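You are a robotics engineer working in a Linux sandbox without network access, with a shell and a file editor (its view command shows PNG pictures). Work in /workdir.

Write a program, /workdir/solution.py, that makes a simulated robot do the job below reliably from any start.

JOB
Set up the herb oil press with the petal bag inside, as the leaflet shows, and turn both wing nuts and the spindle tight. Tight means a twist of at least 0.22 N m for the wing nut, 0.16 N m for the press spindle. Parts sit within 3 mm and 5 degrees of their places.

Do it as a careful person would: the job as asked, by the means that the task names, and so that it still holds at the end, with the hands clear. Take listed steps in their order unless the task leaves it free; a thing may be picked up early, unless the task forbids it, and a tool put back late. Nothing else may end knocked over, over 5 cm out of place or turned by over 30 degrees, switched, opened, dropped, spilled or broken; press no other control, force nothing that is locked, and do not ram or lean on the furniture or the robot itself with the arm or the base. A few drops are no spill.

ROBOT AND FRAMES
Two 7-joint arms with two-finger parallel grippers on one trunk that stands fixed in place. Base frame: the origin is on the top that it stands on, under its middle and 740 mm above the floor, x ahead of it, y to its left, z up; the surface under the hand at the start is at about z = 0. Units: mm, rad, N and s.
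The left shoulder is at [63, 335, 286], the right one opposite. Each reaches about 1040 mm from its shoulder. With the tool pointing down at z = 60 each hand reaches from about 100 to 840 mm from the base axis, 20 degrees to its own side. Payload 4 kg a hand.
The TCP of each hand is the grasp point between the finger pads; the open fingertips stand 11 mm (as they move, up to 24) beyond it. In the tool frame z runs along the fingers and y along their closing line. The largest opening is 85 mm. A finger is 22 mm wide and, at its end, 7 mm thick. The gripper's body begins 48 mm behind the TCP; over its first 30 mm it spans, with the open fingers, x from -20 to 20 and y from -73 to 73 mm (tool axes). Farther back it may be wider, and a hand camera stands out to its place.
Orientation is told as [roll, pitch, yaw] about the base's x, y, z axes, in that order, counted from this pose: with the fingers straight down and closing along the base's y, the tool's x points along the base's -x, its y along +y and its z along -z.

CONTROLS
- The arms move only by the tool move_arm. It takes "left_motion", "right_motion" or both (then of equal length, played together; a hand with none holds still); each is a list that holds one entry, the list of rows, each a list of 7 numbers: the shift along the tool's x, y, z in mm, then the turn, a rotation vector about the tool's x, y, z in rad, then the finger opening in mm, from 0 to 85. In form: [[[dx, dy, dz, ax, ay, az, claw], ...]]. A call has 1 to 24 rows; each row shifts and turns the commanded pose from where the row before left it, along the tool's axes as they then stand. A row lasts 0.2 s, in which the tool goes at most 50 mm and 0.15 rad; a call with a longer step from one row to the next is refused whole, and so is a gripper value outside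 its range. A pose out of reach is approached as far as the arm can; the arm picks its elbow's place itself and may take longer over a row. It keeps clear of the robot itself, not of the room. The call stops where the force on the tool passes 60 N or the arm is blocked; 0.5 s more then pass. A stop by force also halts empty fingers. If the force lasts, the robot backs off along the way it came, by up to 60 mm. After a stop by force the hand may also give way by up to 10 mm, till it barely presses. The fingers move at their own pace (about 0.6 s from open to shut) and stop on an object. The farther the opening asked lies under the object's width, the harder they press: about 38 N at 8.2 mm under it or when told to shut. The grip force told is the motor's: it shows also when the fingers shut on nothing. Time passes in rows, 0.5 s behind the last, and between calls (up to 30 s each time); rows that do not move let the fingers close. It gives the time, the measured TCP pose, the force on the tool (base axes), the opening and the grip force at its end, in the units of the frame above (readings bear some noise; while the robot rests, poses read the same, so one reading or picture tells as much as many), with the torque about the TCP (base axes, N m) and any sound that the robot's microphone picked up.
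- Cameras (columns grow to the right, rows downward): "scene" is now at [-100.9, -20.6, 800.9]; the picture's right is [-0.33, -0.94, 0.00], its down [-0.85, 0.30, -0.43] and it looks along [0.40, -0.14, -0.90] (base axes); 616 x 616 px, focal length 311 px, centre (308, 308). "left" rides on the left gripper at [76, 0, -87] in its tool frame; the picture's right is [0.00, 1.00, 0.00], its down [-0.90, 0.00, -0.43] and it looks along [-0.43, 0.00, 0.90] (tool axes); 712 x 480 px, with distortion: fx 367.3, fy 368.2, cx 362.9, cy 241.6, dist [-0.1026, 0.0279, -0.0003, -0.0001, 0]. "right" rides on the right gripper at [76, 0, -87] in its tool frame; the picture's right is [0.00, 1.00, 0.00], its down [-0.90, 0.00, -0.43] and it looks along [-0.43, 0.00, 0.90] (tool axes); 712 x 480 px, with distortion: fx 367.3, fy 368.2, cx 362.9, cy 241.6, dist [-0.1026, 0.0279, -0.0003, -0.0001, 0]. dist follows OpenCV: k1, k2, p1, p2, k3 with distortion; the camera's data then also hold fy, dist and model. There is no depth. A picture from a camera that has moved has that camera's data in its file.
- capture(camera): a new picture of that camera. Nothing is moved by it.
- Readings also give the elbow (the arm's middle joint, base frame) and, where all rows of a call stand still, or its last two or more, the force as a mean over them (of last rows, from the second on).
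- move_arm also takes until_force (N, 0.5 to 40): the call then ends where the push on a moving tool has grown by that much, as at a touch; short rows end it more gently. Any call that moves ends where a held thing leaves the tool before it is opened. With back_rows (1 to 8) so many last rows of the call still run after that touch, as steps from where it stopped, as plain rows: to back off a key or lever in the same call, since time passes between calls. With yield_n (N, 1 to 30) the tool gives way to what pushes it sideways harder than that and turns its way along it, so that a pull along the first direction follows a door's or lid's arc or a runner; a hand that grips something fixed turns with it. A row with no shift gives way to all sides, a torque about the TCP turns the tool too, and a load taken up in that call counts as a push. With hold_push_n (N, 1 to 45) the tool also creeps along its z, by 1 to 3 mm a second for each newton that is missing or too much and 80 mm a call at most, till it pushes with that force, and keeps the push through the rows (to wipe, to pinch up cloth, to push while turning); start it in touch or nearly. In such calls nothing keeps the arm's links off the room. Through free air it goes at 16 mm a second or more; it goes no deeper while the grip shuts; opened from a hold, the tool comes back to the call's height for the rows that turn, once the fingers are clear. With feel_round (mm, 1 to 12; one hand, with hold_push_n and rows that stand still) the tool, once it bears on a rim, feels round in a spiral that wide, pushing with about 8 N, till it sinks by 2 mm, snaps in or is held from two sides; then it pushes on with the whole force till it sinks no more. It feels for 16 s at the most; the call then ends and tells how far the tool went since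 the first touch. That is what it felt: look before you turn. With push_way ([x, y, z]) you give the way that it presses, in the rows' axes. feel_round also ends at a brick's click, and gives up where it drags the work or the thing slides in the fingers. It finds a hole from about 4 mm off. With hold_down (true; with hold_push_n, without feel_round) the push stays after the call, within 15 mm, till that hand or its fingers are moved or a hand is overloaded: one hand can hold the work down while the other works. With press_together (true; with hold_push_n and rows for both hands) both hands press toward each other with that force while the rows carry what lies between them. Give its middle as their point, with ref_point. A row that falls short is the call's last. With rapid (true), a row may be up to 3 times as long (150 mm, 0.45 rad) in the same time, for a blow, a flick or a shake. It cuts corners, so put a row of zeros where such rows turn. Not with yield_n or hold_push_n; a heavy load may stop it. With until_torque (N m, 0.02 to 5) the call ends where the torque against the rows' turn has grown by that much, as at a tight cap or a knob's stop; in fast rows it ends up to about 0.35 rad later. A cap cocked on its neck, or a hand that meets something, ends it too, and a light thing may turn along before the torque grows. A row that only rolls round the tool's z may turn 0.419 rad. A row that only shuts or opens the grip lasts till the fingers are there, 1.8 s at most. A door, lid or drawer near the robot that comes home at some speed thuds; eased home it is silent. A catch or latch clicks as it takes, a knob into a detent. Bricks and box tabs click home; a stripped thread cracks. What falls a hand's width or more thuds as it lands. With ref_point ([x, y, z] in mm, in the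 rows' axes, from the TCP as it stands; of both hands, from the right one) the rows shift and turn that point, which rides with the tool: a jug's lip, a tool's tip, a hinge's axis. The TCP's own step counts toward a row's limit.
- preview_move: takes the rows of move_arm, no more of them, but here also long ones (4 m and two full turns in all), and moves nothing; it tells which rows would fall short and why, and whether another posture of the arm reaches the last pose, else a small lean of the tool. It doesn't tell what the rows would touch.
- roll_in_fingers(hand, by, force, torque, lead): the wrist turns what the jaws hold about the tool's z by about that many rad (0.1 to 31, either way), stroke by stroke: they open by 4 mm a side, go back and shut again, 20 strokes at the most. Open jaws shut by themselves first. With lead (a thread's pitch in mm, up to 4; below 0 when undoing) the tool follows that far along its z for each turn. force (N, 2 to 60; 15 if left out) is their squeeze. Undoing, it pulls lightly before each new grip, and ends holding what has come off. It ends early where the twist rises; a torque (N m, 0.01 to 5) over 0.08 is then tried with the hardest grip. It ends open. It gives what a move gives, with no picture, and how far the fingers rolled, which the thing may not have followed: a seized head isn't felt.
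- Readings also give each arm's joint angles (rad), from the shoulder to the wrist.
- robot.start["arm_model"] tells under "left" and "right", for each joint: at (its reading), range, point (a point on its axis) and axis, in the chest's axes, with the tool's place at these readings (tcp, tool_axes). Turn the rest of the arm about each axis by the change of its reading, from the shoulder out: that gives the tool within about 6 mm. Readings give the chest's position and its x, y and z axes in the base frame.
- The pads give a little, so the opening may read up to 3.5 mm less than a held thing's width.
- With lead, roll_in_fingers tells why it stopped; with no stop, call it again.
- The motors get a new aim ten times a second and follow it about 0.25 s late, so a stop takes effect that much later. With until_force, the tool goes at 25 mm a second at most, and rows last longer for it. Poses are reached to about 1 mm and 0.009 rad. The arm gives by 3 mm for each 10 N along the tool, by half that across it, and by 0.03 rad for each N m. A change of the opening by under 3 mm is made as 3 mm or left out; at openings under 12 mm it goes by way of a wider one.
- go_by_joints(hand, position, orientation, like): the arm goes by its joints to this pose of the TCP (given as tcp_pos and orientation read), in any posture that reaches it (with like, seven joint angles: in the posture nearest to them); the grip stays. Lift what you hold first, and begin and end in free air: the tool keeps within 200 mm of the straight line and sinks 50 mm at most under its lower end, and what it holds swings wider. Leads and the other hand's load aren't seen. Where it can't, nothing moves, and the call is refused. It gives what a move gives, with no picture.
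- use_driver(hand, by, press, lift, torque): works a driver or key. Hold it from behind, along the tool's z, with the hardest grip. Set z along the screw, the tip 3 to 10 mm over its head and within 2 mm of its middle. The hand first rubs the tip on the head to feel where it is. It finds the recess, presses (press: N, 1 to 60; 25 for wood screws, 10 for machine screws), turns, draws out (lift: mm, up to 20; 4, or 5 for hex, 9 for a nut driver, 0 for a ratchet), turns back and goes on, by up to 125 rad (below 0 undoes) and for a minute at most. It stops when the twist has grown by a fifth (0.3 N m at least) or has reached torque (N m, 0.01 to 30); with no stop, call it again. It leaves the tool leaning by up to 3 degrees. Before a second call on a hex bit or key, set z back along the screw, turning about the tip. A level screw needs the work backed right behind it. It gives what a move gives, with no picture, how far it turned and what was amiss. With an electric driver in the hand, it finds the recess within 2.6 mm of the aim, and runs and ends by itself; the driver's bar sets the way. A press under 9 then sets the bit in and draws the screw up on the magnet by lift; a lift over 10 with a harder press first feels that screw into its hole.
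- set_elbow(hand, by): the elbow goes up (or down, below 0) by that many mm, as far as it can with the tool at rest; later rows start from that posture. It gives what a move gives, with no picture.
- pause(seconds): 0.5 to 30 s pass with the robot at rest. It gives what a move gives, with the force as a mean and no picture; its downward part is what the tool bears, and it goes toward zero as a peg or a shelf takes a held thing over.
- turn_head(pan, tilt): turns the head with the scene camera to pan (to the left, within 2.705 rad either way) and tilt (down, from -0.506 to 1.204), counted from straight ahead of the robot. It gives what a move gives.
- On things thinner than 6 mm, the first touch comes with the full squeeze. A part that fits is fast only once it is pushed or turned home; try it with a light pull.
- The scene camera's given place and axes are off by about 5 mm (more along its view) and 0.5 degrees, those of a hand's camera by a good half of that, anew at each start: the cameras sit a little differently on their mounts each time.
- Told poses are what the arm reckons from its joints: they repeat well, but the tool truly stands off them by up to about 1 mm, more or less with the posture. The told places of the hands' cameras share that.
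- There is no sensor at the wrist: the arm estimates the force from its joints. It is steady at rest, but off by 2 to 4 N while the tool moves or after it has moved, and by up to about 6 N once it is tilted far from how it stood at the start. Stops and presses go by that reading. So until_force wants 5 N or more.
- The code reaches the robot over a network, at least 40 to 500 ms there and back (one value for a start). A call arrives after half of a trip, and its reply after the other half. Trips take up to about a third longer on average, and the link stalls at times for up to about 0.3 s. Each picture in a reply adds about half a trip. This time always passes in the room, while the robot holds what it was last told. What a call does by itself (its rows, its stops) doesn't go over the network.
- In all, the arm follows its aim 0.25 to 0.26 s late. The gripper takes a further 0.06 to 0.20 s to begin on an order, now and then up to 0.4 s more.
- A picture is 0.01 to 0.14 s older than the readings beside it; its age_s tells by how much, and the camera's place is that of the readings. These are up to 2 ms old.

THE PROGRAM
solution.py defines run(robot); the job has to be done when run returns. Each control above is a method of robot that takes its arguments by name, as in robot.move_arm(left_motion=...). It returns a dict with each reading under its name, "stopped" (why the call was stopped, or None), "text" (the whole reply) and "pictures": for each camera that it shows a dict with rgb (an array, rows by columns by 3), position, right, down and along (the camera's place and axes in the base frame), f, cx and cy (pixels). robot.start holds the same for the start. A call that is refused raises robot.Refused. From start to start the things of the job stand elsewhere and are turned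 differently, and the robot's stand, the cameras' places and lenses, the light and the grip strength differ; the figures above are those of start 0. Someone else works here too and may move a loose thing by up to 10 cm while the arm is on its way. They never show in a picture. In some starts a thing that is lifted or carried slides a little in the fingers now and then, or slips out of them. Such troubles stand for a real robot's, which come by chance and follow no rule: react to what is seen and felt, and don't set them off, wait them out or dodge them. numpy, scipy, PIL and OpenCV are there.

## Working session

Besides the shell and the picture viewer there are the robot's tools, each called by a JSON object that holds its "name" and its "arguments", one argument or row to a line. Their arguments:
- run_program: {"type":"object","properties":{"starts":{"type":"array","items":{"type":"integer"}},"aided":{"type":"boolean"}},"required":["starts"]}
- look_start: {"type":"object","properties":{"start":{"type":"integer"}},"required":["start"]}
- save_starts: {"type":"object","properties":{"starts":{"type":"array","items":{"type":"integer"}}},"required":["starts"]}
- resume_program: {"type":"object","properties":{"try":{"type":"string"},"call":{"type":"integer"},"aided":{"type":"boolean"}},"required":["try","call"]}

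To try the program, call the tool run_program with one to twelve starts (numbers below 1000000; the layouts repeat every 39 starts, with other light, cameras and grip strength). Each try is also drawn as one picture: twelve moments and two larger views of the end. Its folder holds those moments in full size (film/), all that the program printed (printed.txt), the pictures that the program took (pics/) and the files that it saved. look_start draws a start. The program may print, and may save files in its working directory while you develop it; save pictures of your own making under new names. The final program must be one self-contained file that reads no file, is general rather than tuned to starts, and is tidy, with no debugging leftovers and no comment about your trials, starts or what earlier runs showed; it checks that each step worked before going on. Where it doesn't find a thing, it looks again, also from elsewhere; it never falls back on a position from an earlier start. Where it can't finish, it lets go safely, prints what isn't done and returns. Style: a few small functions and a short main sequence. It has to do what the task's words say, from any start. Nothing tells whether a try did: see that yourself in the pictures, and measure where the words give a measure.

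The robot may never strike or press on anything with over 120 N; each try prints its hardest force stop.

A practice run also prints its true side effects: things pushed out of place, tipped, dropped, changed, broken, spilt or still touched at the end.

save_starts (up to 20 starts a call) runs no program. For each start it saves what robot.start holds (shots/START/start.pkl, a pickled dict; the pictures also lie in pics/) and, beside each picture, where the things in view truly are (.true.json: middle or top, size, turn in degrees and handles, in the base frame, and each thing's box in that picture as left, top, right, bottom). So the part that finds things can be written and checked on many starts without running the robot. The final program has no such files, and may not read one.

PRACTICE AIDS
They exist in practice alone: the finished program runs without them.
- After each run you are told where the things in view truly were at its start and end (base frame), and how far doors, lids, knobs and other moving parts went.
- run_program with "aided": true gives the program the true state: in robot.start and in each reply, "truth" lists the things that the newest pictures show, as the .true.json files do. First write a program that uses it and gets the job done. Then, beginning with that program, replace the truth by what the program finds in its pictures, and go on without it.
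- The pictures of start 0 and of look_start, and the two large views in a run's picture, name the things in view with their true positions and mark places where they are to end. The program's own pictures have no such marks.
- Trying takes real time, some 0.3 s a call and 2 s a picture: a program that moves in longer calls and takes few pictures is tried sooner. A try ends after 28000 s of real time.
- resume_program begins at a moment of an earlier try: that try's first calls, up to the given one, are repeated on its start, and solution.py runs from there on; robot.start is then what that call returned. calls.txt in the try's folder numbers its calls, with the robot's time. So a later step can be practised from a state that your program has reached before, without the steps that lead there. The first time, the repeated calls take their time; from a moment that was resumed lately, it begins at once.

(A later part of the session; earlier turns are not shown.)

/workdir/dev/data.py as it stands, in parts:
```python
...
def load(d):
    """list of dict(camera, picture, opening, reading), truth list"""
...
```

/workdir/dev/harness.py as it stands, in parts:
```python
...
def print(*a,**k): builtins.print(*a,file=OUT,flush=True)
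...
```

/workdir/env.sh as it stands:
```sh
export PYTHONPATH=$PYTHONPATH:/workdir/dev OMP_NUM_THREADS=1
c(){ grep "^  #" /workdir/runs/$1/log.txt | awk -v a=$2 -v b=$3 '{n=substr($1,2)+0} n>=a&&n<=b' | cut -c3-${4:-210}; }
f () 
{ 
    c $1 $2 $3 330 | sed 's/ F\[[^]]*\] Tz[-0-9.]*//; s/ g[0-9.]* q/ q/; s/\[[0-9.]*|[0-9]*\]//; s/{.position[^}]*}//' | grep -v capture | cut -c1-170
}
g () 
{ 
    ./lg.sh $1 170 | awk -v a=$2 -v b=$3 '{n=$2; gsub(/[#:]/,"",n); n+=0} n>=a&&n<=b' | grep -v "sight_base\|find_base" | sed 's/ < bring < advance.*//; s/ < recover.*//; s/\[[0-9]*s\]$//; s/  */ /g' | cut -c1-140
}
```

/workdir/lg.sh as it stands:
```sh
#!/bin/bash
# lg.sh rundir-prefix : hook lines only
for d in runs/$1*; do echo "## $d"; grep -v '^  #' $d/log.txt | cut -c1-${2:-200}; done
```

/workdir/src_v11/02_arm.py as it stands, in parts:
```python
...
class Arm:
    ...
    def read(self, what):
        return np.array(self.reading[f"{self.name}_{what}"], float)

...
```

```bash
cd /workdir && cat src/03_vision.py | head -330
```

```text
# ---------------------------------------------------------------- pictures

EDGE_BINS = 8
IN_PLACE = np.zeros((1, 3))
CHANCE = 0.35      # about this share of a misplaced model's edges meets an edge all the same
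WOOD = (0.21, 0.32)
PALETTE = {        # the logarithms of red / green, green / blue and brightness against the table's, and their spreads
    "wood": ((0, 0, -0.05), (0.05, 0.07, 0.25)),
    "board": ((-0.27, -0.25, -0.08), (0.05, 0.06, 0.22)),
    "white": ((-0.2, -0.3, 0.54), (0.05, 0.06, 0.2)),
    "dark": ((-0.22, -0.27, -0.9), (0.05, 0.06, 0.3)),
    "brown": ((0.01, -0.15, -0.85), (0.06, 0.07, 0.3)),
    "green": ((-0.49, -0.14, -0.35), (0.07, 0.06, 0.3)),
    "yellow": ((0.04, 0.45, -0.3), (0.08, 0.16, 0.4)),
}


def hand_model(tool, opening):
    """What of a hand hides things from its camera."""
    tip, y = fingertip(opening), opening / 2
    sides = [prism for side in (-1, 1) for prism in (block(26, 16, tip - 45, tip + 1.5, y=side * (y + 7)),
                                                     block(42, 70, -100, tip - 36, y=side * (y + 32)))]
    return Thing("hand", tool, [*sides, block(44, 90, -100, -46)])


class View:
    """A picture without distortion, and where it was taken from."""

    def __init__(self, picture, mount=None, hand=None):
        axes = Rotation.from_matrix(np.c_[picture["right"], picture["down"], picture["along"]]).as_matrix()
        self.told, self.mount, self.hand = pose(picture["position"], axes), pose() if mount is None else mount, hand
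        self.focal = np.array([picture["f"], picture.get("fy", picture["f"])])
        self.centre = np.array([picture["cx"], picture["cy"]]) - 0.5
        lens = np.c_[np.r_[np.diag(self.focal), [[0, 0]]], [*self.centre, 1]]
        self.rgb = cv2.undistort(np.float32(picture["rgb"]), lens, np.array(picture.get("dist", [0] * 5), float))
        self.smooth = cv2.GaussianBlur(self.rgb, (0, 0), 0.8)
        self.size = np.array(self.rgb.shape[1::-1])

    @property
    def pose(self):
        return self.told @ self.mount

    @property
    def eye(self):
        return self.pose[:3, 3]

    def project(self, points):
        local = (points - self.eye) @ self.pose[:3, :3]
        return local[..., :2] / np.maximum(local[..., 2:], 1) * self.focal + self.centre

    def slopes(self, points):
        """How the pixels of points change as the points move: 2 x 3 numbers for each."""
        return np.stack([self.project(points + 0.5 * axis) - self.project(points - 0.5 * axis) for axis in (X, Y, Z)], -1)

    def shows(self, points, things=()):
        """Which points are in the picture and not behind the hand or one of the things."""
        pixels = self.project(points)
        shown = ((pixels > 4) & (pixels < self.size - 5)).all(-1)
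        for thing in [*things, *filter(None, [self.hand])]:
            shown[shown] = ~thing.hides(points[shown], self.eye)
        return shown

    def uncovered(self, room):
        """Which pixels look onto the table past the hand and the known things."""
        columns, rows = (np.arange(1.5, size, 4) for size in self.size)
        rays = np.c_[(grid(columns, rows) - self.centre) / self.focal, np.ones(len(columns) * len(rows))] @ self.pose[:3, :3].T
        points = self.eye + rays * self.eye[2] / np.maximum(-rays[:, 2:], 0.2)
        shown = (self.shows(points, room.obstacles()) & (room.to_walls(points) > 5)).reshape(len(columns), -1)
        return cv2.resize(cv2.erode(np.float32(shown.T), np.ones((3, 3))), tuple(self.size))

    def sample(self, image, pixels):
        flat = np.float32(pixels).reshape(-1, pixels.shape[-2], 2)
        values = cv2.remap(image, flat, None, cv2.INTER_LINEAR, borderMode=cv2.BORDER_REPLICATE)
        return values.reshape(pixels.shape[:-1] + image.shape[2:])

    @cached_property
    def colours(self):
        """Each pixel's place in the palette, which is counted from the table's colour in this picture."""
        tones = np.log(self.smooth + 12) @ np.float32([(1, 0, 1 / 3), (-1, 1, 1 / 3), (0, -1, 1 / 3)])
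        table = grid(np.arange(0, 620, 12), np.arange(-600, 600, 12), [0])
        samples, wood = self.sample(tones, self.project(table[self.shows(table), None]))[:, 0], np.array([*WOOD, 5])
        for reach in (0.17, 0.1):
            near = np.linalg.norm(samples[:, :2] - wood[:2], axis=1) < reach
            wood = np.median(samples[near], 0) if near.sum() > 10 else wood
        return np.argmin([(((tones - np.float32(wood + tone)) / np.float32(spread)) ** 2).sum(-1)
                          for tone, spread in PALETTE.values()], 0).astype(np.uint8)

    def coloured(self, colour):
        return np.float32(self.colours == list(PALETTE).index(colour))

    @cached_property
    def edginess(self):
        """For each direction across an edge, how sure it is (0 to 1) that a pixel lies on such an edge."""
        dx, dy = (cv2.Scharr(self.smooth, -1, *order) / 32 for order in ((1, 0), (0, 1)))
        xx, yy, xy = (dx * dx).mean(2), (dy * dy).mean(2), (dx * dy).mean(2)
        strength = np.sqrt(xx + yy) / (cv2.blur(self.smooth.mean(2), (5, 5)) + 40)
        strength = np.maximum(strength - 0.6 * cv2.blur(strength, (7, 7)), 0)
        sure = strength ** 2 / (strength ** 2 + 0.016 ** 2)
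        across = np.arctan2(2 * xy, xx - yy)
        return np.array([sure * np.exp(2.5 * (np.cos(across - angle) - 1))
                         for angle in np.arange(EDGE_BINS, dtype=np.float32) * np.float32(2 * np.pi / EDGE_BINS)])


def seen_edges(thing, frames, view, others=()):
    """For each frame: the middles of the thing's edge pieces, their normals in the picture, and their weights.

    A weight is the piece's visible length in pixels; a crease between two visible faces counts for less.
    """
    eyes, lines, creased = moved(inverse(frames), [view.eye]), [], []
    for prism in thing.prisms:
        lines.append(prism.edges(eyes[:, 0]))
        creased.append(prism.distance(lines[-1].mean(2) + unit(lines[-1].mean(2) - eyes)) < -0.01)
    lines = np.concatenate(lines, 1)
    middles, ends = lines.mean(2), [view.project(moved(frames, lines[:, :, end])) for end in (0, 1)]
    points = moved(frames, middles)
    shown = ~np.any([prism.hides(middles, eyes) for prism in thing.prisms], 0)
    shown[shown] = view.shows(points[shown], others)
    along = ends[1] - ends[0]
    return points, unit(along[..., ::-1] * (1, -1)), np.linalg.norm(along, axis=-1) * shown * np.where(np.hstack(creased), 0.2, 1)


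def edge_bins(normals):
    return np.round(np.arctan2(normals[..., 1], normals[..., 0]) * EDGE_BINS / np.pi).astype(int) % EDGE_BINS


def edge_support(thing, frames, shifts, views, others, slack):
    """For each frame and shift, the length of the model's edges that have an edge within `slack` mm, and of all in view."""
    found, length = np.zeros((len(frames), len(shifts))), np.full((len(frames), 1), 1e-6)
    middle = moved(frames, [thing.centre]).mean((0, 1))
    for view in views:
        points, normals, weights = seen_edges(thing, frames, view, others)
        if not weights.any():
            continue
        keep = np.argsort(-weights, axis=1)[:, :(weights > 0).sum(1).max()]
        pixels, bins, weights = (values[np.arange(len(frames))[:, None], keep] for values in
                                 (np.clip(view.project(points), 0, view.size - 1), edge_bins(normals), weights))
        slopes = view.slopes(middle)
        steps, scale = np.round(shifts @ slopes.T).astype(int), np.linalg.norm(slopes, 2)
        reach, pad = int(np.clip(round(slack * scale), 1, 6)), np.abs(steps).max() + 1
        low, high = pixels.min((0, 1)).astype(int), pixels.max((0, 1)).astype(int) + 2 * pad + 1
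        window = np.pad(view.edginess[:, max(low[1] - pad, 0):high[1] - pad, max(low[0] - pad, 0):high[0] - pad],
                        [(0, 0), *((max(pad - low[i], 0), pad + 1) for i in (1, 0))])
        window = np.array([cv2.blur(cv2.dilate(layer, np.ones((2 * reach + 1,) * 2, np.uint8)), (3, 3)) for layer in window])
        columns, rows = np.moveaxis(np.round(pixels).astype(int) - low + pad, -1, 0)
        index = (bins * window.shape[1] + rows) * window.shape[2] + columns
        values = window.ravel()[index[:, None] + (steps @ (1, window.shape[2]))[:, None]]
        found += (values @ np.float32(weights)[..., None])[..., 0] / scale
        length += weights.sum(1, keepdims=True) / scale
    return found, length


def edge_offsets(view, pixels, normals, reach):
    """How far along their normals from pixels the picture's nearest clear edge lies, and how clear it is."""
    offsets = np.arange(-reach - 1.5, reach + 1.6, 0.5)
    colours = view.sample(view.smooth, pixels[:, None] + offsets[:, None] * normals[:, None])
    contrast = np.linalg.norm(colours[:, 2:] - colours[:, :-2], axis=-1)
    before, here, after, offsets = contrast[:, :-2], contrast[:, 1:-1], contrast[:, 2:], offsets[2:-2]
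    sure = here / (here + 0.05 * (colours.mean((1, 2))[:, None] + 40))
    merit = np.where((here >= before) & (here > after), sure ** 3 * np.exp(-1.5 * (offsets / reach) ** 2), 0)
    best = np.arange(len(pixels)), merit.argmax(1)
    between = 0.25 * (after - before)[best] / np.maximum((2 * here - before - after)[best], 1e-6)
    return offsets[best[1]] + np.clip(between, -0.25, 0.25), sure[best] ** 3 * (merit[best] > 0)


FREE, UPRIGHT, FLAT = np.eye(6), np.eye(6)[[0, 1, 2, 5]], np.eye(6)[[0, 1, 5]]


def refine(thing, frame, views, others=(), freedom=FREE):
    """Moves a frame till the model's edges lie on the pictures'; `freedom` has the twists about its middle that are allowed."""
    for slack in (4.5, 3.3, 2.5, 1.8, 1.3, 1, 0.8):
        middle, found = moved(frame, [thing.centre])[0], []
        for view in views:
            points, normals, lengths = (values[0] for values in seen_edges(thing, frame[None], view, others))
            points, normals, lengths = points[lengths > 0], normals[lengths > 0], lengths[lengths > 0]
            if len(points):
                reach = np.clip(slack * np.linalg.norm(view.slopes(middle), 2), 1.5, 10)
                pulls = (normals[:, None] @ view.slopes(points))[:, 0]
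                offsets, sure = edge_offsets(view, view.project(points), normals, reach)
                found.append((np.c_[pulls, np.cross(points - middle, pulls) / 20] @ freedom.T, offsets,
                              sure * lengths, np.full(len(points), reach)))
        if not found:
            break
        (rows, offsets, weights, reaches), step = map(np.concatenate, zip(*found)), np.zeros(len(freedom))
        for strictness in (1, 2, 3):
            weighted = rows.T * (weights / (1 + (strictness * (offsets - rows @ step) / reaches) ** 2) ** 2)
            step = np.linalg.solve(weighted @ rows + 0.3 * np.eye(len(freedom)), weighted @ offsets)
        twist = step @ freedom
        frame = pose(middle + twist[:3], twist[3:] / 20) @ pose(-middle) @ frame
    return frame


def grid(*axes):
    return np.stack(np.meshgrid(*axes, indexing="ij"), -1).reshape(-1, len(axes))


def evidence(found, length):
    return found - CHANCE * length


def best_frames(thing, frames, shifts, views, others, slack, count):
    """The frames that fit the pictures best, each at its best shift, as (evidence, frame)."""
    merits = evidence(*edge_support(thing, frames, shifts, views, others, slack))
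    return [(merits[i].max(), pose(shifts[merits[i].argmax()]) @ frames[i]) for i in np.argsort(-merits.max(1))[:count]]


def support(thing, views, others=()):
    """The share of the thing's visible edges that the pictures show where the model has them."""
    found, length = edge_support(thing, thing.pose[None], IN_PLACE, views, others, 0.7)
    return float(found[0, 0] / length[0, 0])


def best_fit(thing, guesses, views, others=(), freedom=FREE):
    """The thing at that one of the rated guesses which fits best once refined."""
    fits = np.array([refine(thing, frame, views, others, freedom) for _, frame in guesses])
    return thing.at(best_frames(thing, fits, IN_PLACE, views, others, 0.7, 1)[0][1])


def calibrate(views, base):
    """Finds how a hand's camera truly sits on its mount, and where the base is, from views of it all round."""
    marks, steps = base.corners[[0, 1, 2, 3, -1, -56 * 3 - 1]], np.arange(-33, 34, 3)
    for _ in range(2):
        starts = np.array([base.pose @ pose(z * Z, yaw * Z) for z in (-8, 0, 8) for yaw in (-0.05, 0, 0.05)])
        fits = [best_fit(base, best_frames(base, starts, grid(steps, steps, [0]), [view], (), 1.5, 3), [view]) for view in views]
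        seen = [(view.told, inverse(view.pose) @ fit.pose) for view, fit in zip(views, fits) if support(fit, [view]) > 0.72]
        if len(seen) < 3:
            return False

        def unpacked(x):
            return pose(x[:3], x[3:6] / 100), base.pose @ pose((*x[6:8], 0), x[8] / 100 * Z)

        def misses(x):
            mount, frame = unpacked(x)
            apart_by = [moved(told @ mount @ local, marks) - moved(frame, marks) for told, local in seen]
            return np.r_[np.ravel(apart_by), 0.05 * x[:3], 0.5 * x[3:6]]

        result = least_squares(misses, np.zeros(9), loss="soft_l1")
        views[0].mount[:], base.pose = unpacked(result.x)
        if len(seen) == len(views) and np.abs(result.fun[:-6]).max() < 2:
            break
    return np.abs(result.fun[:-6]).max() < 3


LEANING, LYING = [(0.33, 0)], [(1.2, 0), (1.57, 0)]
ATTITUDES = {                                           # how things come to rest: tilt, and spin about their own axis
    "dish": [(0, 0), *LEANING],
    "cylinder": [(0, 0), *LEANING, *LYING],
    "bag": [(0, 0), *LEANING, *LYING],
    "piston": [(0, 0), *LEANING, (1.6, 0), (1.95, 0)],
    "sleeve": [(0, 0), *LYING],
    "crossbar": [(0, 0), (0.15, 0), (0.3, 0), (0.35, np.pi / 2), (1.57, np.pi / 2)],
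    "nut": [(0, 0), (np.pi, 0), *((tilt, np.pi / 2 + roll) for tilt in (1.2, 1.57, 1.9) for roll in (-0.9, -0.3, 0.3, 0.9, 1.57))],
    "spindle": [(0, 0), (1.15, 0), (1.33, 0), (1.55, 0), (np.pi, 0)],
}


def search(kind, spot, views, others):
    """The thing of this kind that fits the pictures best with its coloured part about a spot on the table."""
    thing, guesses = Thing(kind, pose()), []
    steps = 3 * (np.arange(-8, 9) if kind == "cylinder" else np.arange(-5, 6))
    shifts = grid(steps, steps, (0, BOARD_TOP, 17)[:2 + (kind == "crossbar")])
    marked = np.vstack([prism.corners for prism in thing.prisms if prism.colour]).mean(0)
    for tilt, spin in ATTITUDES[kind]:
        count = 1 if np.sin(tilt) < 0.01 and all(prism.round for prism in thing.prisms) else int(np.clip(thing.radius, 24, 72))
        turns = Rotation.from_euler("ZYZ", grid(np.arange(count) * 2 * np.pi / count, [tilt], [spin])).as_matrix()
        frames = np.array([pose((*(spot[:2] - (turn @ marked)[:2]), -(thing.corners @ turn[2]).min()), turn) for turn in turns])
        guesses += best_frames(thing, frames, shifts, views, others, 1.8, 2)
    guesses = sorted(guesses, key=lambda guess: -guess[0])[:10]
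    for _ in range(int(thing.radius / 22)):
        guesses = best_frames(thing, np.array([frame for _, frame in guesses]), grid(steps, steps, [0]), views, others, 1.8, 10)
    return best_fit(thing, guesses[:6], views, others)


def likely_spots(kind, views, room):
    """Places on the table where the views agree on the kind's colour, or on detail that no known thing explains."""
    model = Thing(kind, pose())
    colour = next(prism.colour for prism in model.prisms if prism.colour)
    axes = np.arange(60, room.back, 4), np.arange(room.right, room.left, 4), (18, 35, 75)
    points, sums = grid(*axes).reshape(len(axes[0]), -1, 3), 0
    for view in views:
        unknown = view.uncovered(room)
        cue = view.coloured(colour) + cv2.blur(view.edginess.max(0), (5, 5))
        sums = sums + view.sample(np.dstack([cue * unknown, unknown]), view.project(points))
    sums = sums.reshape(len(axes[0]), -1, 3, 2)
    blur = min(model.radius, 50) / 10
    rating = ndimage.gaussian_filter(sums[..., 0] / (sums[..., 1] + 1), (blur, blur, 0)).max(2)
    peaks = np.argwhere(rating == ndimage.maximum_filter(rating, 7))
    peaks = sorted(peaks, key=lambda peak: -rating[tuple(peak)])[:7]
    return [(rating[i, j], np.array([axes[0][i], axes[1][j], 20.0])) for i, j in peaks]


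def best_rectangles(top_view, size, count=1):
    """The poses of rectangles inside which a top view of the table is high, and around which it is low."""
    reach = int(np.hypot(*size) / 8) + 8
    cells, ratings = 4 * grid(*[np.arange(-reach, reach + 1)] * 2), []
    yaws = np.arange(-np.pi / 2, np.pi / 2, 0.05)
    for yaw in yaws:
        beyond = (np.abs(cells @ pose(turn=yaw * Z)[:2, :2]) - np.divide(size, 2)).max(1).reshape(2 * reach + 1, -1)
        inside, around = (beyond < 0) & (beyond > -40), (beyond > 0) & (beyond < 20)
        ratings.append(cv2.filter2D(top_view, -1, inside / inside.sum() - around / around.sum()))
    ratings, found = np.array(ratings), []
    for _ in range(count):
        turn, i, j = np.unravel_index(ratings.argmax(), ratings.shape)
        found.append(pose(TOP_VIEW[i, j], yaws[turn] * Z))
        ratings[:, np.linalg.norm(TOP_VIEW - TOP_VIEW[i, j], axis=-1) < min(size)] = -np.inf
    return found


TOP_VIEW = grid(np.arange(0, 900, 4), np.arange(-900, 900, 4), [5]).reshape(225, 450, 3)


def read_scene(view):
    """The table's edges, the press base, the boards and the leaflet, from a picture of the head's camera."""
    wood, board, green = (view.sample(view.coloured(colour), view.project(TOP_VIEW)) for colour in ("wood", "board", "green"))
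    patches = ndimage.label(ndimage.binary_opening(wood > 0.5, iterations=2))[0]
    table = TOP_VIEW[np.bincount(patches.ravel())[patches] * (patches > 0) > 1200]
    (_, right, _), (back, left, _) = np.percentile(table, (0.3, 99.7), axis=0)
    things = [Thing("base", raised(best_rectangles(green, (180, 120))[0], -5))]
    things += [Thing("board", raised(frame, -5)) for frame in best_rectangles(board - wood, (270, 240), 2)]
    leaflet, steps = Thing("leaflet", pose()), np.arange(-15, 16, 6)
    frames = np.array([pose((x, y, 0), yaw * Z) for x, y, yaw in grid(np.arange(back - 85, 380, -36), np.arange(right + 200, left - 200, 36), (-0.1, 0, 0.1))])
    things.append(best_fit(leaflet, best_frames(leaflet, frames, grid(steps, steps, [0]), [view], (), 5, 4), [view], (), FLAT))
    return Room(things, back, right, left)


def find_walls(views, room):
    """Moves each wall to a little inside the line near it at which close pictures show the table's wood ending."""
    offsets, found = np.arange(-50, 51, 2), []
    for way, far, along in ((X, room.back, np.outer(np.arange(room.right + 60, room.left - 60, 10), Y)),
```

```bash
cd /workdir && cat src/03_vision.py | tail -n +331
```

```text
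                            *((side * Y, side * far, np.outer(np.arange(0, room.back - 60, 10), X))
                              for side, far in ((-1, room.right), (1, room.left)))):
        lines = along[:, None] + np.outer(far + offsets, way)
        tones = np.vstack([np.log(view.sample(view.smooth, view.project(lines)) + 12)[view.shows(lines, room.obstacles()).all(1)]
                           for view in views])
        steps = np.linalg.norm(tones[:, 2:] - tones[:, :-2], axis=-1)
        found.append(far - 10 + (offsets[1 + np.median(steps, 0).argmax()] if len(steps) > 8 else -15))
    room.back, room.right, room.left = found[0], -found[1], found[2]


def nearest_views(views, spot, room, count=3):
    """The views that show a spot best."""
    shown = [view for view in views if view.shows(spot + 20 * np.array([X, -X, Y, -Y]), room.all("column", "leaflet")).all()]
    return sorted(shown, key=lambda view: np.linalg.norm(view.eye - spot) + 3 * np.linalg.norm((view.eye - spot)[:2]))[:count]


def refit(thing, views, room, span, freedom=FLAT):
    """The thing at the place within a span of its last one where it fits the pictures best."""
    others, steps = room.obstacles(thing), np.linspace(-span, span, 11)
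    starts = np.array([thing.pose @ pose(turn=yaw * Z) for yaw in np.linspace(-0.4, 0.4, 5) * span / thing.radius])
    return best_fit(thing, best_frames(thing, starts, grid(steps, steps, [0]), views, others, span / 8, 3), views, others, freedom)


def find_fixtures(views, room):
    """Fits the boards and the leaflet closely, and finds the board that bears the spindle's holder and the pegs."""
    for thing in room.all("board", "leaflet"):
        thing.pose = refit(thing, views, room, 40 if thing.kind == "leaflet" else 15).pose
    frames = np.array([board.pose @ pose(turn=yaw * Z) for board in room.all("board") for yaw in (0, np.pi)])
    frame = best_frames(Thing("pegs", pose()), frames, IN_PLACE, views, room.obstacles(), 1.5, 1)[0][1]
    room.things += [Thing("pegs", frame), Thing("holder", frame @ HOLDER)]


PARTS = {"crossbar": 1, "dish": 1, "piston": 1, "bag": 1, "nut": 2, "cylinder": 1, "spindle": 1, "sleeve": 2}
FAIR = {"bag": 0.5, "spindle": 0.52, "sleeve": 0.66}      # the least support of a true fit, where it isn't 0.58


def convincing(fit, views, room, share=1.0, instead_of=None):
    return support(fit, views, room.obstacles(instead_of)) > share * FAIR.get(fit.kind, 0.58)


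def identify(room, views):
    """Adds to the room those of the missing parts that the pictures show."""
    for kind, count in PARTS.items():
        for _ in range(count - len(room.all(kind))):
            fits = []
            for rating, spot in likely_spots(kind, views, room):
                near = nearest_views(views, spot, room)
                thing = near and search(kind, spot, near, room.obstacles())
                if thing and convincing(thing, near, room) and distance(room.obstacles(), thing.middle[None])[0] > 0:
                    fits.append((support(thing, near, room.obstacles()) + 0.3 * rating, thing))
                    if convincing(thing, near, room, 1.22):
                        break
            room.things += [thing for _, thing in sorted(fits, key=lambda fit: fit[0])[-1:]]


def merit(thing, views, room, without):
    return best_frames(thing, thing.pose[None], IN_PLACE, views, room.obstacles(without), 0.7, 1)[0][0]


def clearly_better(fit, rival, view, others):
    """Whether a picture speaks so clearly for one fit against another that chance does not explain it."""
    (found, length), (rival_found, rival_length) = (np.ravel(edge_support(thing, thing.pose[None], IN_PLACE, [view], others, 0.7))
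                                                    for thing in (fit, rival))
    return (found / length > max(rival_found / rival_length + 0.03, 0.5)
            and 0.72 * evidence(found, length) > evidence(rival_found, rival_length))


def fit_closely(thing, views, room):
    """The pose at which a part fits close pictures best; quite upright, if it is nearly so."""
    others = room.obstacles(thing)
    marked = moved(thing.pose, np.vstack([prism.corners for prism in thing.prisms if prism.colour])).mean(0)
    fits = [refit(thing, views, room, 6, FREE), search(thing.kind, marked, views, others)]
    best = max(fits, key=lambda fit: merit(fit, views, room, thing))
    frame = turned_over(best) if thing.kind in REVERSIBLE and best.pose[2, 2] < 0 else best.pose
    if frame[2, 2] > 0.93:
        erect = pose(best.middle, yaw_of(frame) * Z) @ pose(-thing.centre)
        erect = thing.at(refine(thing, erect, views, others, UPRIGHT))
        if thing.kind == "spindle" or merit(erect, views, room, thing) > 0.9 * merit(best, views, room, thing):
            return erect.pose
    return frame
```

```bash
cd /workdir && . ./env.sh && for a in "037_start101 330 700" "037_start129 315 345" "037_start129 470 500" "037_start96 415 480"; do g $a | grep -v "^inspect\|^get_ready\|^twist\|^find_base\|^sight" | cut -c1-150; done
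```

```text
next_move #335 crossbar fit 2 right w30/46 tilt 0>0 to [237. -48. 111.] 
pick #343 op 30.0 [ 378. -435. 62.] err[0.7 0.1 2.9] t0/0 
check_grasp #347 [236. -47. 175.] err[-0.3 1.4 -0. ] t0/0 sup 0.85 SLID [ 1.2 0. -2.4] [ 0. 0. -0.] 
lower #351 calls 4 off [ 0.4 -0.2 0.2] F[-0.8 0.6 -1.5] [238. -47. 118.] err[-0.6 1.7 0.1] t0/0 
confirm #354 [239. -47. 118.] err[-0.4 0.6 0.2] t0/0 local [0.4 0.8 0. ] 
carry_out #354 ==== crossbar done t=734.1 real=1000 
next_move #354 nut shift 32 right w18/34 tilt 11>11 to [320. 148. 18.] 
next_move #358 nut shift 31 right w18/34 tilt 10>10 to [320. 148. 18.] 
pick #365 op 19.2 [ 320. -246. 64.] err[-0.3 2.3 1.2] t90/90 
TROUBLE #366: the right arm did not get through: stopped in row 13 (right hand): the held thing left the tool; the commanded pose is now the
look_again #412 nut[ 300 -328 19] spi[ 347 -350 26] nut[318 51 12] 
next_move #412 nut stand 14 left w41.5/57.5 tilt 13>22 to [330. 154. 9.] 
next_move #421 nut fit 12 right w18/26 tilt 15>15 to [ 237. -117. 132.] 
pick #434 op 18.1 [318. 50. 58.] err[-0.4 1. 0.8] t0/0 
check_grasp #437 [ 238. -117. 181.] err[-0.4 0.4 1.1] t0/0 sup 0.80 SLID [-0. -0. -0.] [0. 0. 0.] 
lower #441 calls 4 off [ 0. -0.9 1.6] F[ 0.1 -0.5 1.2] [ 238. -117. 144.] err[-0.4 0.6 1. ] t0/0 
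confirm #444 [ 237. -117. 143.] err[-0.5 0.5 -0.3] t0/0 local [0.8 0.4 0. ] 
turn_nut #480 calls 33 
confirm #482 [ 237. -117. 136.] err[-0.8 0.9 -0. ] t0/0 local [0.2 0. 0. ] 
carry_out #482 ==== nut done t=1047.7 real=1569 
next_move #482 nut shift 34 right w18/34 tilt 27>27 to [320. 148. 18.] 
next_move #487 nut shift 33 right w18/34 tilt 16>16 to [327. 165. 18.] 
pick #495 op 21.7 [ 300. -328. 61.] err[-1.3 1.9 -0.6] t89/89 
check_grasp #498 [334. 155. 49.] err[-0.8 -1.2 -1.1] t90/91 sup 0.53 SLID [-0. 0. 0.] [ 0. -0. 0.] 
lower #503 calls 5 off [-0.3 -0.1 -0.6] F[0.5 0.6 1.3] [330. 154. 17.] err[-1.3 -1.1 -0.8] t90/90 
next_move #505 nut stand 22 left w41.5/57.5 tilt 45>45 to [360. 214. 9.] 
next_move #514 nut shift 28 left w18/34 tilt 4>4 to [327. 165. 20.] 
pick #521 op 20.3 [331. 156. 64.] err[ 0. -0.2 0.9] t88/89 
check_grasp #523 [329. 154. 49.] err[-0.6 -0.6 -0.2] t90/91 sup 0.80 SLID [0. 0. 0.] [-0. 0. 0.] 
lower #527 calls 4 off [ 0.5 0.4 -0.4] F[-0.1 2.6 -0.3] [331. 154. 19.] err[-0.4 -0.6 0.5] t90/91 
next_move #529 nut shift 32 left w18/34 tilt 4>4 to [327. 165. 20.] 
next_move #534 nut stand 23 left w41.5/57.5 tilt 47>37 to [360. 214. 9.] 
TROUBLE #538: something is in the way of the nut @ pick
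look_again #588 nut[331 156 19] spi[ 347 -350 26] 
next_move #588 nut stand 24 left w41.5/57.5 tilt 46>45 to [360. 214. 9.] 
next_move #596 nut stand 26 left w41.5/57.5 tilt 47>37 to [360. 214. 9.] 
TROUBLE #607: the left arm did not get through: stopped in row 3 (left hand): the held thing left the tool; the commanded pose is now the me
look_again #659 spi[ 347 -350 26] nut[330 162 19] 
next_move #659 nut stand 27 left w41.5/57.5 tilt 45>45 to [360. 214. 9.] 
next_move #666 nut stand 25 left w41.5/57.5 tilt 46>45 to [360. 214. 9.] 
pick #673 op 42.0 [331. 162. 63.] err[-0. -0.4 1.4] t91/90 
check_grasp #677 [360. 219. 40.] err[ -0.1 3.1 -10.2] t0/4 sup 0.71 SLID [ 3.9 0. -10.8] [-0. 0. 0.] 
lower #683 calls 6 off [ 0.5 -0.1 -8.8] F[0.5 2.4 3. ] [360. 214. 11.] err[ 0.4 2.9 -9.6] t0/3 
next_move #685 nut stand 17 left w41.5/57.5 tilt 7>8 to [360. 214. 9.] 
next_move #691 nut fit 4 left w18/34 tilt 0>0 to [238. 23. 132.] 
pick #699 op 18.1 [360. 213. 66.] err[0.4 0.8 1.2] t0/1 
next_move #320 nut stand 25 right w41.5/57.5 tilt 33>38 to [ 450. -418. 0.] 
TROUBLE #328: the fingers did not get the nut @ pick
pick #472 op 44.0 [ 319. -255. 72.] err[-0.2 -1.6 0.6] t76/75 
check_grasp #475 [ 363. -263. 108.] err[ 1.3 0.5 -0.4] t0/2 sup 0.79 SLID [0. 0. 0.] [ 0. 0. -0.] 
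lower #479 calls 4 off [-0.5 0.5 0.6] F[0.3 1.1 3.3] [ 363. -262. 50.] err[ 0.6 0.5 -1. ] t0/2 
next_move #481 spindle fit 2 right w45/61 tilt 0>0 to [239. -49. 120.] 
next_move #487 spindle fit 2 right w45/61 tilt 0>0 to [239. -49. 120.] 
pick #495 op 45.6 [ 363. -264. 95.] err[ 1.3 0.4 -0.9] t0/1 
TROUBLE #496: the right arm did not get through: stopped in row 4 (right hand): the held thing left the tool; the commanded pose is now the 
turn_nut #417 calls 137 
confirm #419 [ 236. -218. 136.] err[-1.6 0.2 0.2] t0/0 local [ 0.2 -0. 0. ] 
carry_out #419 ==== nut done t=699.7 real=1077 
next_move #419 nut shift 36 right w41.5/57.5 tilt 11>11 to [230. 60. 18.] 
next_move #426 nut stand 25 right w41.5/57.5 tilt 31>52 to [ 360. -126. 0.] 
TROUBLE #434: the fingers did not get the nut @ pick
look_again #472 nut[ 417 -471 12] spi[ 355 -351 26] 
next_move #472 nut stand 28 right w41.5/57.5 tilt 30>52 to [ 360. -126. 0.] 
next_move #478 nut shift 32 right w18/34 tilt 22>22 to [230. 60. 18.] 
```

```bash
cd /workdir && . ./env.sh && g 037_start96 275 420 | cut -c1-140; grep -h "^turn_nut\|^twist_rises True" runs/03[67]_start*/log.txt | awk '{printf "%s ", ($1=="turn_nut")? "n"$4 : "T"$7} END {print ""}'
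```

```text
confirm #276 [ 237. -218. 144.] err[-0.8 0.2 0.8] t0/0 local [-0.5 -0.4 0. ] 
twist_rises #308 False calls 20 T 0.06 
twist_rises #333 False calls 20 T -0.02 
twist_rises #356 False calls 20 T -0.05 
twist_rises #379 False calls 20 T -0.01 
twist_rises #410 False calls 20 T 0.06 
twist_rises #416 True calls 4 T 0.49 
turn_nut #417 calls 137 
confirm #419 [ 236. -218. 136.] err[-1.6 0.2 0.2] t0/0 local [ 0.2 -0. 0. ] 
carry_out #419 ==== nut done t=699.7 real=1077 
next_move #419 nut shift 36 right w41.5/57.5 tilt 11>11 to [230. 60. 18.] 
n34 n33 n37 n33 n35 n35 n33 n36 n38 n38 n39 n35 n35 n37 n40 n84 n54 n35 n35 n34 n34 n53 n55 n33 n160 n37 n32 n39 n37 n55 n57 n77 n55 n35 n39 n34 n29 n55 n55 n35 n35 n137 n34 
```

```bash
cd /workdir && . ./env.sh && cat > /tmp/m2.py <<'E'
import sys,glob,pickle,re,numpy as np
def log(d):
    f=open(d+'/log.pkl','rb'); out=[]
    while True:
        try: out.append(pickle.load(f))
        except EOFError: return out
for d in sorted(glob.glob('runs/03[67]_start*')):
    L=log(d); s=[]
    for m in re.finditer(r'twist_rises #(\d+) True calls (\d+)',open(d+'/log.txt').read()):
        n,k=int(m[1]),int(m[2]); name,a,r=L[n]; h='left' if 'left_motion' in a else 'right'
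        T=[L[i][2][h+'_torque'][2] for i in range(n-k,n+1)]; g=r[h+'_grasp_force']
        after=L[n+1][2][h+'_torque'][2]
        s.append(f'k{k} T{T[0]:.2f}>{T[-1]:.2f} after{after:.2f} g{g:.1f}')
    print(d[5:],' | '.join(s))
E
python /tmp/m2.py; c 037_start96 286 292 230
```

```text
036_start63 k5 T0.16>0.54 after0.03 g10.1 | k4 T0.11>0.74 after-0.02 g10.5
036_start64 k8 T0.12>0.62 after0.07 g8.5 | k4 T0.23>0.72 after0.24 g8.7
036_start67 k6 T-0.04>0.53 after-0.08 g10.8 | k6 T0.08>0.65 after0.05 g10.5
036_start68 k4 T-0.04>0.53 after-0.03 g7.4
036_start70 k7 T-0.17>0.51 after-0.33 g13.7 | k9 T-0.06>0.31 after-0.32 g12.3
036_start71 k9 T0.09>0.58 after0.12 g8.3 | k10 T0.12>0.63 after0.16 g8.3
036_start73 k6 T-0.04>0.42 after-0.18 g9.7 | k6 T-0.07>0.40 after-0.23 g10.8
036_start75 k8 T0.02>0.62 after0.10 g8.1 | k9 T0.04>0.84 after0.06 g11.1
036_start76 k13 T0.24>0.55 after-0.09 g10.2 | k4 T0.01>0.57 after-0.17 g8.7
036_start77 k6 T-0.01>0.61 after0.11 g8.9 | k4 T0.42>0.62 after-0.03 g9.6
036_start87 k5 T0.20>0.54 after-0.06 g11.7 | k5 T0.02>0.59 after0.04 g9.7
036_start90 k3 T0.12>0.57 after0.14 g13.0 | k5 T0.12>0.65 after-0.06 g7.8
037_start101 k4 T0.06>0.53 after-0.08 g9.1 | k8 T0.14>0.59 after0.11 g8.9
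037_start103 k8 T-0.13>0.52 after-0.03 g9.1 | k3 T-0.10>0.53 after-0.15 g6.9
037_start107 k10 T0.40>0.68 after0.05 g13.2 | k6 T0.08>0.58 after0.14 g13.0
037_start113 k6 T0.08>0.69 after0.22 g9.2 | k7 T0.34>0.81 after0.20 g11.7
037_start116 k6 T0.00>0.30 after-0.18 g9.5 | k5 T-0.09>0.54 after0.03 g10.2
037_start120 k6 T0.01>0.56 after0.02 g8.7 | k8 T-0.01>0.58 after0.09 g9.3
037_start126 k5 T0.11>0.65 after0.07 g9.0 | k0 T0.55>0.55 after0.10 g20.1
037_start129 k5 T0.00>0.66 after0.15 g9.3 | k6 T0.00>0.48 after-0.07 g8.9
037_start133 k6 T0.04>0.58 after-0.16 g7.2 | k6 T-0.14>0.44 after-0.05 g7.2
037_start96 k4 T0.01>0.49 after0.00 g10.8 | k5 T-0.01>0.32 after-0.16 g10.7
#286 t517.8 r 9 {'until_torque': 0.33} p[237.9,-218.5,158.2] o[-0.005,-0.003,2.114] F[1.0,2.1,-0.6] Tz-0.09 op21/21.3 g0.5 q[-0.1,0.0,-0.7,2.4,0.0,0.7,-1.6]   [8.9|694]
#287 t521.9 r 10  p[237.1,-218.9,157.9] o[-0.002,0.0,-0.869] F[0.1,-0.9,0.2] Tz-0.2 op21/21.3 g0.0 q[-0.6,0.7,-1.8,2.4,0.8,1.1,0.6]   [5.5|699]
#288 t523.6 r 9 {'until_torque': 0.33} p[237.6,-218.7,157.8] o[-0.002,0.0,-1.766] F[0.7,-1.2,-0.7] Tz0.02 op21/21.3 g0.0 q[-0.7,0.5,-1.6,2.4,0.6,0.9,0.0] stopped in row 3 (right hand): the torque grew by the amount asked; the co
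#289 t524.5 r 1  p[237.3,-218.8,157.5] o[-0.004,-0.002,-1.807] F[0.7,-0.5,0.0] Tz-0.06 op21/21.3 g0.1 q[-0.7,0.4,-1.6,2.4,0.6,0.9,0.0]   [1.1|704]
#290 t525.4 r 1  p[237.5,-218.9,158.2] o[-0.003,0.0,-1.839] F[-0.1,-1.9,-0.3] Tz0.01 op21/21.3 g0.0 q[-0.7,0.4,-1.6,2.4,0.6,0.9,0.0]   [1.0|705]
#291 t526.3 r 1  p[237.4,-218.7,158.0] o[-0.004,0.0,-1.876] F[0.2,-0.8,-1.1] Tz0.08 op21/21.3 g0.2 q[-0.7,0.4,-1.6,2.4,0.6,0.9,-0.0]   [1.3|706]
#292 t527.2 r 1  p[237.4,-218.6,157.9] o[-0.004,0.0,-1.908] F[-0.3,-1.0,-0.7] Tz0.12 op21/21.6 g1.1 q[-0.7,0.4,-1.6,2.4,0.6,0.8,-0.0]   [2.1|708]
```

```bash
cd /workdir && cat build.sh && awk 'length>125 {print FILENAME":"FNR":"length}' src/*.py | tr '\n' ' '; echo; awk 'length>120' src/*.py | wc -l; python - <<'E'
import ast,re,glob
src=''.join(open(f).read() for f in sorted(glob.glob('/workdir/src/*.py')))
t=ast.parse(src)
names=[n.name for n in ast.walk(t) if isinstance(n,(ast.FunctionDef,ast.ClassDef))]+[x.id for n in t.body if isinstance(n,ast.Assign) for tt in n.targets for x in ast.walk(tt) if isinstance(x,ast.Name)]
print('unused:',[n for n in names if len(re.findall(r'\b'+n+r'\b',src))<2 and not n.startswith('__')])
fs=sorted(((n.end_lineno-n.lineno+1,n.name) for n in ast.walk(t) if isinstance(n,ast.FunctionDef)),reverse=True)
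print(len(fs),fs[:12])
E
```

```text
#!/bin/bash
# build.sh [dev files]: src/0*.py (+ dev files) -> solution.py
cd /workdir; cat src/0*.py "$@" > solution.py; python3 -c "import ast;ast.parse(open('solution.py').read())"; wc -l solution.py
src/01_shapes.py:142:138 src/01_shapes.py:150:128 src/03_vision.py:68:127 src/03_vision.py:121:130 src/03_vision.py:171:128 src/03_vision.py:225:129 src/03_vision.py:253:131 src/03_vision.py:265:127 src/03_vision.py:267:128 src/03_vision.py:271:128 src/03_vision.py:315:126 src/03_vision.py:322:159 src/03_vision.py:323:127 src/03_vision.py:334:129 src/03_vision.py:344:126 src/03_vision.py:351:131 src/03_vision.py:392:130 src/04_plan.py:124:128 src/04_plan.py:133:142 src/04_plan.py:150:130 src/04_plan.py:182:128 src/04_plan.py:192:130 src/04_plan.py:252:143 src/04_plan.py:282:133 src/04_plan.py:286:133 src/04_plan.py:340:130 src/05_job.py:107:127 src/05_job.py:122:130 src/05_job.py:304:131 src/05_job.py:342:128 
53
unused: ['run']
169 [(26, 'grasps'), (24, 'way'), (24, 'pick'), (24, 'edge_support'), (24, 'check_grasp'), (23, 'calibrate'), (22, 'refine'), (20, 'get_ready'), (19, 'bring'), (18, 'viewpoint'), (18, 'hides'), (17, 'look_again')]
```

```bash
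cd /workdir && cat dev/ed.py && awk 'length>120 {print FILENAME":"FNR": "$0}' src/*.py | sed 's/^src\///' | cut -c1-3,12-200 | head -60
```

```text
import glob
def _f(old):
    fs=[f for f in sorted(glob.glob('/workdir/src/0*.py'))+['/workdir/dev/hooks.py'] if old in open(f).read()]
    assert len(fs)==1,(fs,old[:70]); return fs[0],open(fs[0]).read()
def sub(old,new):
    f,s=_f(old); assert s.count(old)==1,(s.count(old),old[:70]); open(f,'w').write(s.replace(old,new))
def between(a,b,new):
    f,s=_f(a); assert s.count(a)==1,a; i=s.index(a); j=s.index(b,i+1) if b else len(s); open(f,'w').write(s[:i]+new+s[j:])
01_y:137:     """A disc whose edges are so rounded that only its outline shows; `power` runs from 2, an egg, up to a sharp disc."""
01_y:142:         self.corners = self.farthest(np.array([(*way, rise) for rise in (-99, -3, -1, -0.3, 0, 0.3, 1, 3, 99) for way in polygon(1, 20)]))
01_y:150:         return self.centre + np.concatenate([unit(ways[..., :2]) * reach[..., :1], np.sign(ways[..., 2:]) * reach[..., 1:]], -1)
01_y:154:         return np.linalg.norm(spans, axis=-1) * (1 - 1 / (np.linalg.norm(spans / self.half, self.power, -1) + 1e-9)) + 0.5
01_y:197:     "dish": [rod(45, 0, 26, bore=42, colour="white"), rod(42, 0, 3.5, colour="white"), rod(23, 3.5, 10, colour="white")],
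02_1:         """Pairs of poses ever higher above a way's two ends: first turned as the ends are, then pointing straight down."""
03_y:55:         return np.stack([self.project(points + 0.5 * axis) - self.project(points - 0.5 * axis) for axis in (X, Y, Z)], -1)
03_y:68:         rays = np.c_[(grid(columns, rows) - self.centre) / self.focal, np.ones(len(columns) * len(rows))] @ self.pose[:3, :3].T
03_y:121:     return points, unit(along[..., ::-1] * (1, -1)), np.linalg.norm(along, axis=-1) * shown * np.where(np.hstack(creased), 0.2, 1)
03_y:129:     """For each frame and shift, the length of the model's edges that have an edge within `slack` mm, and of all in view."""
03_y:145:         window = np.array([cv2.blur(cv2.dilate(layer, np.ones((2 * reach + 1,) * 2, np.uint8)), (3, 3)) for layer in window])
03_y:171:     """Moves a frame till the model's edges lie on the pictures'; `freedom` has the twists about its middle that are allowed."""
03_y:225:         fits = [best_fit(base, best_frames(base, starts, grid(steps, steps, [0]), [view], (), 1.5, 3), [view]) for view in views]
03_y:226:         seen = [(view.told, inverse(view.pose) @ fit.pose) for view, fit in zip(views, fits) if support(fit, [view]) > 0.72]
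03_y:253:     "nut": [(0, 0), (np.pi, 0), *((tilt, np.pi / 2 + roll) for tilt in (1.2, 1.57, 1.9) for roll in (-0.9, -0.3, 0.3, 0.9, 1.57))],
03_y:265:         count = 1 if np.sin(tilt) < 0.01 and all(prism.round for prism in thing.prisms) else int(np.clip(thing.radius, 24, 72))
03_y:267:         frames = np.array([pose((*(spot[:2] - (turn @ marked)[:2]), -(thing.corners @ turn[2]).min()), turn) for turn in turns])
03_y:271:         guesses = best_frames(thing, np.array([frame for _, frame in guesses]), grid(steps, steps, [0]), views, others, 1.8, 10)
03_y:315:     wood, board, green = (view.sample(view.coloured(colour), view.project(TOP_VIEW)) for colour in ("wood", "board", "green"))
03_y:322:     frames = np.array([pose((x, y, 0), yaw * Z) for x, y, yaw in grid(np.arange(back - 85, 380, -36), np.arange(right + 200, left - 200, 36), (-0.1, 0, 0.1))])
03_y:323:     things.append(best_fit(leaflet, best_frames(leaflet, frames, grid(steps, steps, [0]), [view], (), 5, 4), [view], (), FLAT))
03_y:334:         tones = np.vstack([np.log(view.sample(view.smooth, view.project(lines)) + 12)[view.shows(lines, room.obstacles()).all(1)]
03_y:343:     shown = [view for view in views if view.shows(spot + 20 * np.array([X, -X, Y, -Y]), room.all("column", "leaflet")).all()]
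03_y:344:     return sorted(shown, key=lambda view: np.linalg.norm(view.eye - spot) + 3 * np.linalg.norm((view.eye - spot)[:2]))[:count]
03_y:351:     return best_fit(thing, best_frames(thing, starts, grid(steps, steps, [0]), views, others, span / 8, 3), views, others, freedom)
03_y:392:     (found, length), (rival_found, rival_length) = (np.ravel(edge_support(thing, thing.pose[None], IN_PLACE, [view], others, 0.7))
04_44:         return np.minimum(self.back - points[..., 0], np.minimum(points[..., 1] - self.right, self.left - points[..., 1]))
04_82:         """Follows the way to a goal.  The elbow wanders as the hand turns, so near a wall it is set right every few rows."""
04_124:     """The cost of turning the arm from these joints to tool poses; infinite where it does not reach or its bulk has no room."""
04_133:         costs[near] += crowding(np.min(room.gaps(arm, np.array([tools[near], backed(tools[near], APPROACH)]), BULK, without), (0, 1)) / 2) / 2
04_150:         costs += 8 * np.clip(1 - np.arccos(np.clip(unit(eyes - thing.middle) @ unit(view.eye - thing.middle), -1, 1)) / 0.8, 0, 1)
04_165:     """Where the pads may take a part: how wide it is there, and between which heights on the axis of the hold's frame."""
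04_182:     return [Hold(length, -radius, radius, -1, ACROSS, squeeze=squeeze, frame=pose(length / 2 * Z, turn * X)) for turn in ACROSS]
04_192:                  *(Hold(32, 1, 14, -1, ACROSS, squeeze=12, frame=pose(7 * Z, cant * X) @ pose(-7 * Z)) for cant in (-0.25, 0.25)),
04_237:     """Tool poses at a hold, none deeper than the ground allows, and a cost for each that grows as the pads cover less."""
04_252:         offsets = np.maximum(hold.width / 2 * np.abs(np.sin(strays)) + inset * (hold.skew > 0), 0)[:, None, None, None] * local[:, None, 0, :3]
04_282:     costs = costs + effort(room, arm, tools, arm.present_joints(), thing) + steep + 2 * steep ** 2 + 3 * np.abs(tools[:, :3, 1] @ up)
04_286:     return [(costs[i], Load(arm, thing, hold, origin, inverse(origin) @ tools[i], 0)) for i in np.argsort(costs) if usable[i]][:1200]
04_297:     return crowding(clear.min(0)) + crowding(2.5 * own) + crowding(above[-1]) + np.where(grounded, np.inf, (16 - gap) / 8)
04_340:         sort = load.arm.name, load.hold.width, round(load.grasp[2, 2], 2), round(load.grasp[2, 0], 1), round(load.grasp[2, 3] / 2)
04_378:     places = np.vstack([spins(pose(spots[i] - moved(resting, thing.corners)[:, 2].min() * Z)) @ resting for i in chosen])
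05_07:     thing.pose = refine(thing, thing.pose, [*views, last], room.obstacles(thing), FREE if lean(thing.pose) > 1e-3 else UPRIGHT)
05_19:     if abs(width - load.hold.width) > 3 + load.hold.width / 25 + 4 * (load.hold.steepest < 0) or width < arm.opening + 1.5:
05_22:     arm.load = replace(load, origin=thing.pose, grasp=load.grasp @ pose(off[:3, 3] * (1, 0, 1), rotation(off) * Y), opening=width)
05_27:     """The turn by which the spindle's short knob sits askew between the pads; its shank shows it, where that is in view."""
05_80:     """Lowers the held thing till it rests; where it catches at the mouth that lies above the place, tries round about."""
05_90:     """A part's next move: into the press ("fit"), onto its foot ("stand"), or as it lies to a better place ("shift")."""
05_04:         targets = spins(place_for(room, step, step.rest), 2 if thing.kind == "crossbar" else 24), 0, step.mouth - step.rest + HOVER
05_19:         if not best.load and other not in things and np.linalg.norm(other.middle - things[0].middle) < other.radius + 80:
05_42:     guesses = best_frames(thing, spins(place, 36 if step.pitch else 2), grid((-1, 0, 1), (-1, 0, 1), [0]), [view], others, 1, 2)
05_53:     arm.move([axis @ pose(-(1 + pitch * angle / (2 * np.pi)) * Z, -angle * Z) @ grasp for angle in np.linspace(0, 1.3, 11)],
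05_26: STROKE_TWIST, NUT_TWIST, SPINDLE_TWIST = 0.33, 0.42, 0.25      # well above what is asked, since the torque is only estimated
05_32:     The twist is the mean of two estimates: the rise of the arm's torque, and how hard the wings press the fingers apart.
```

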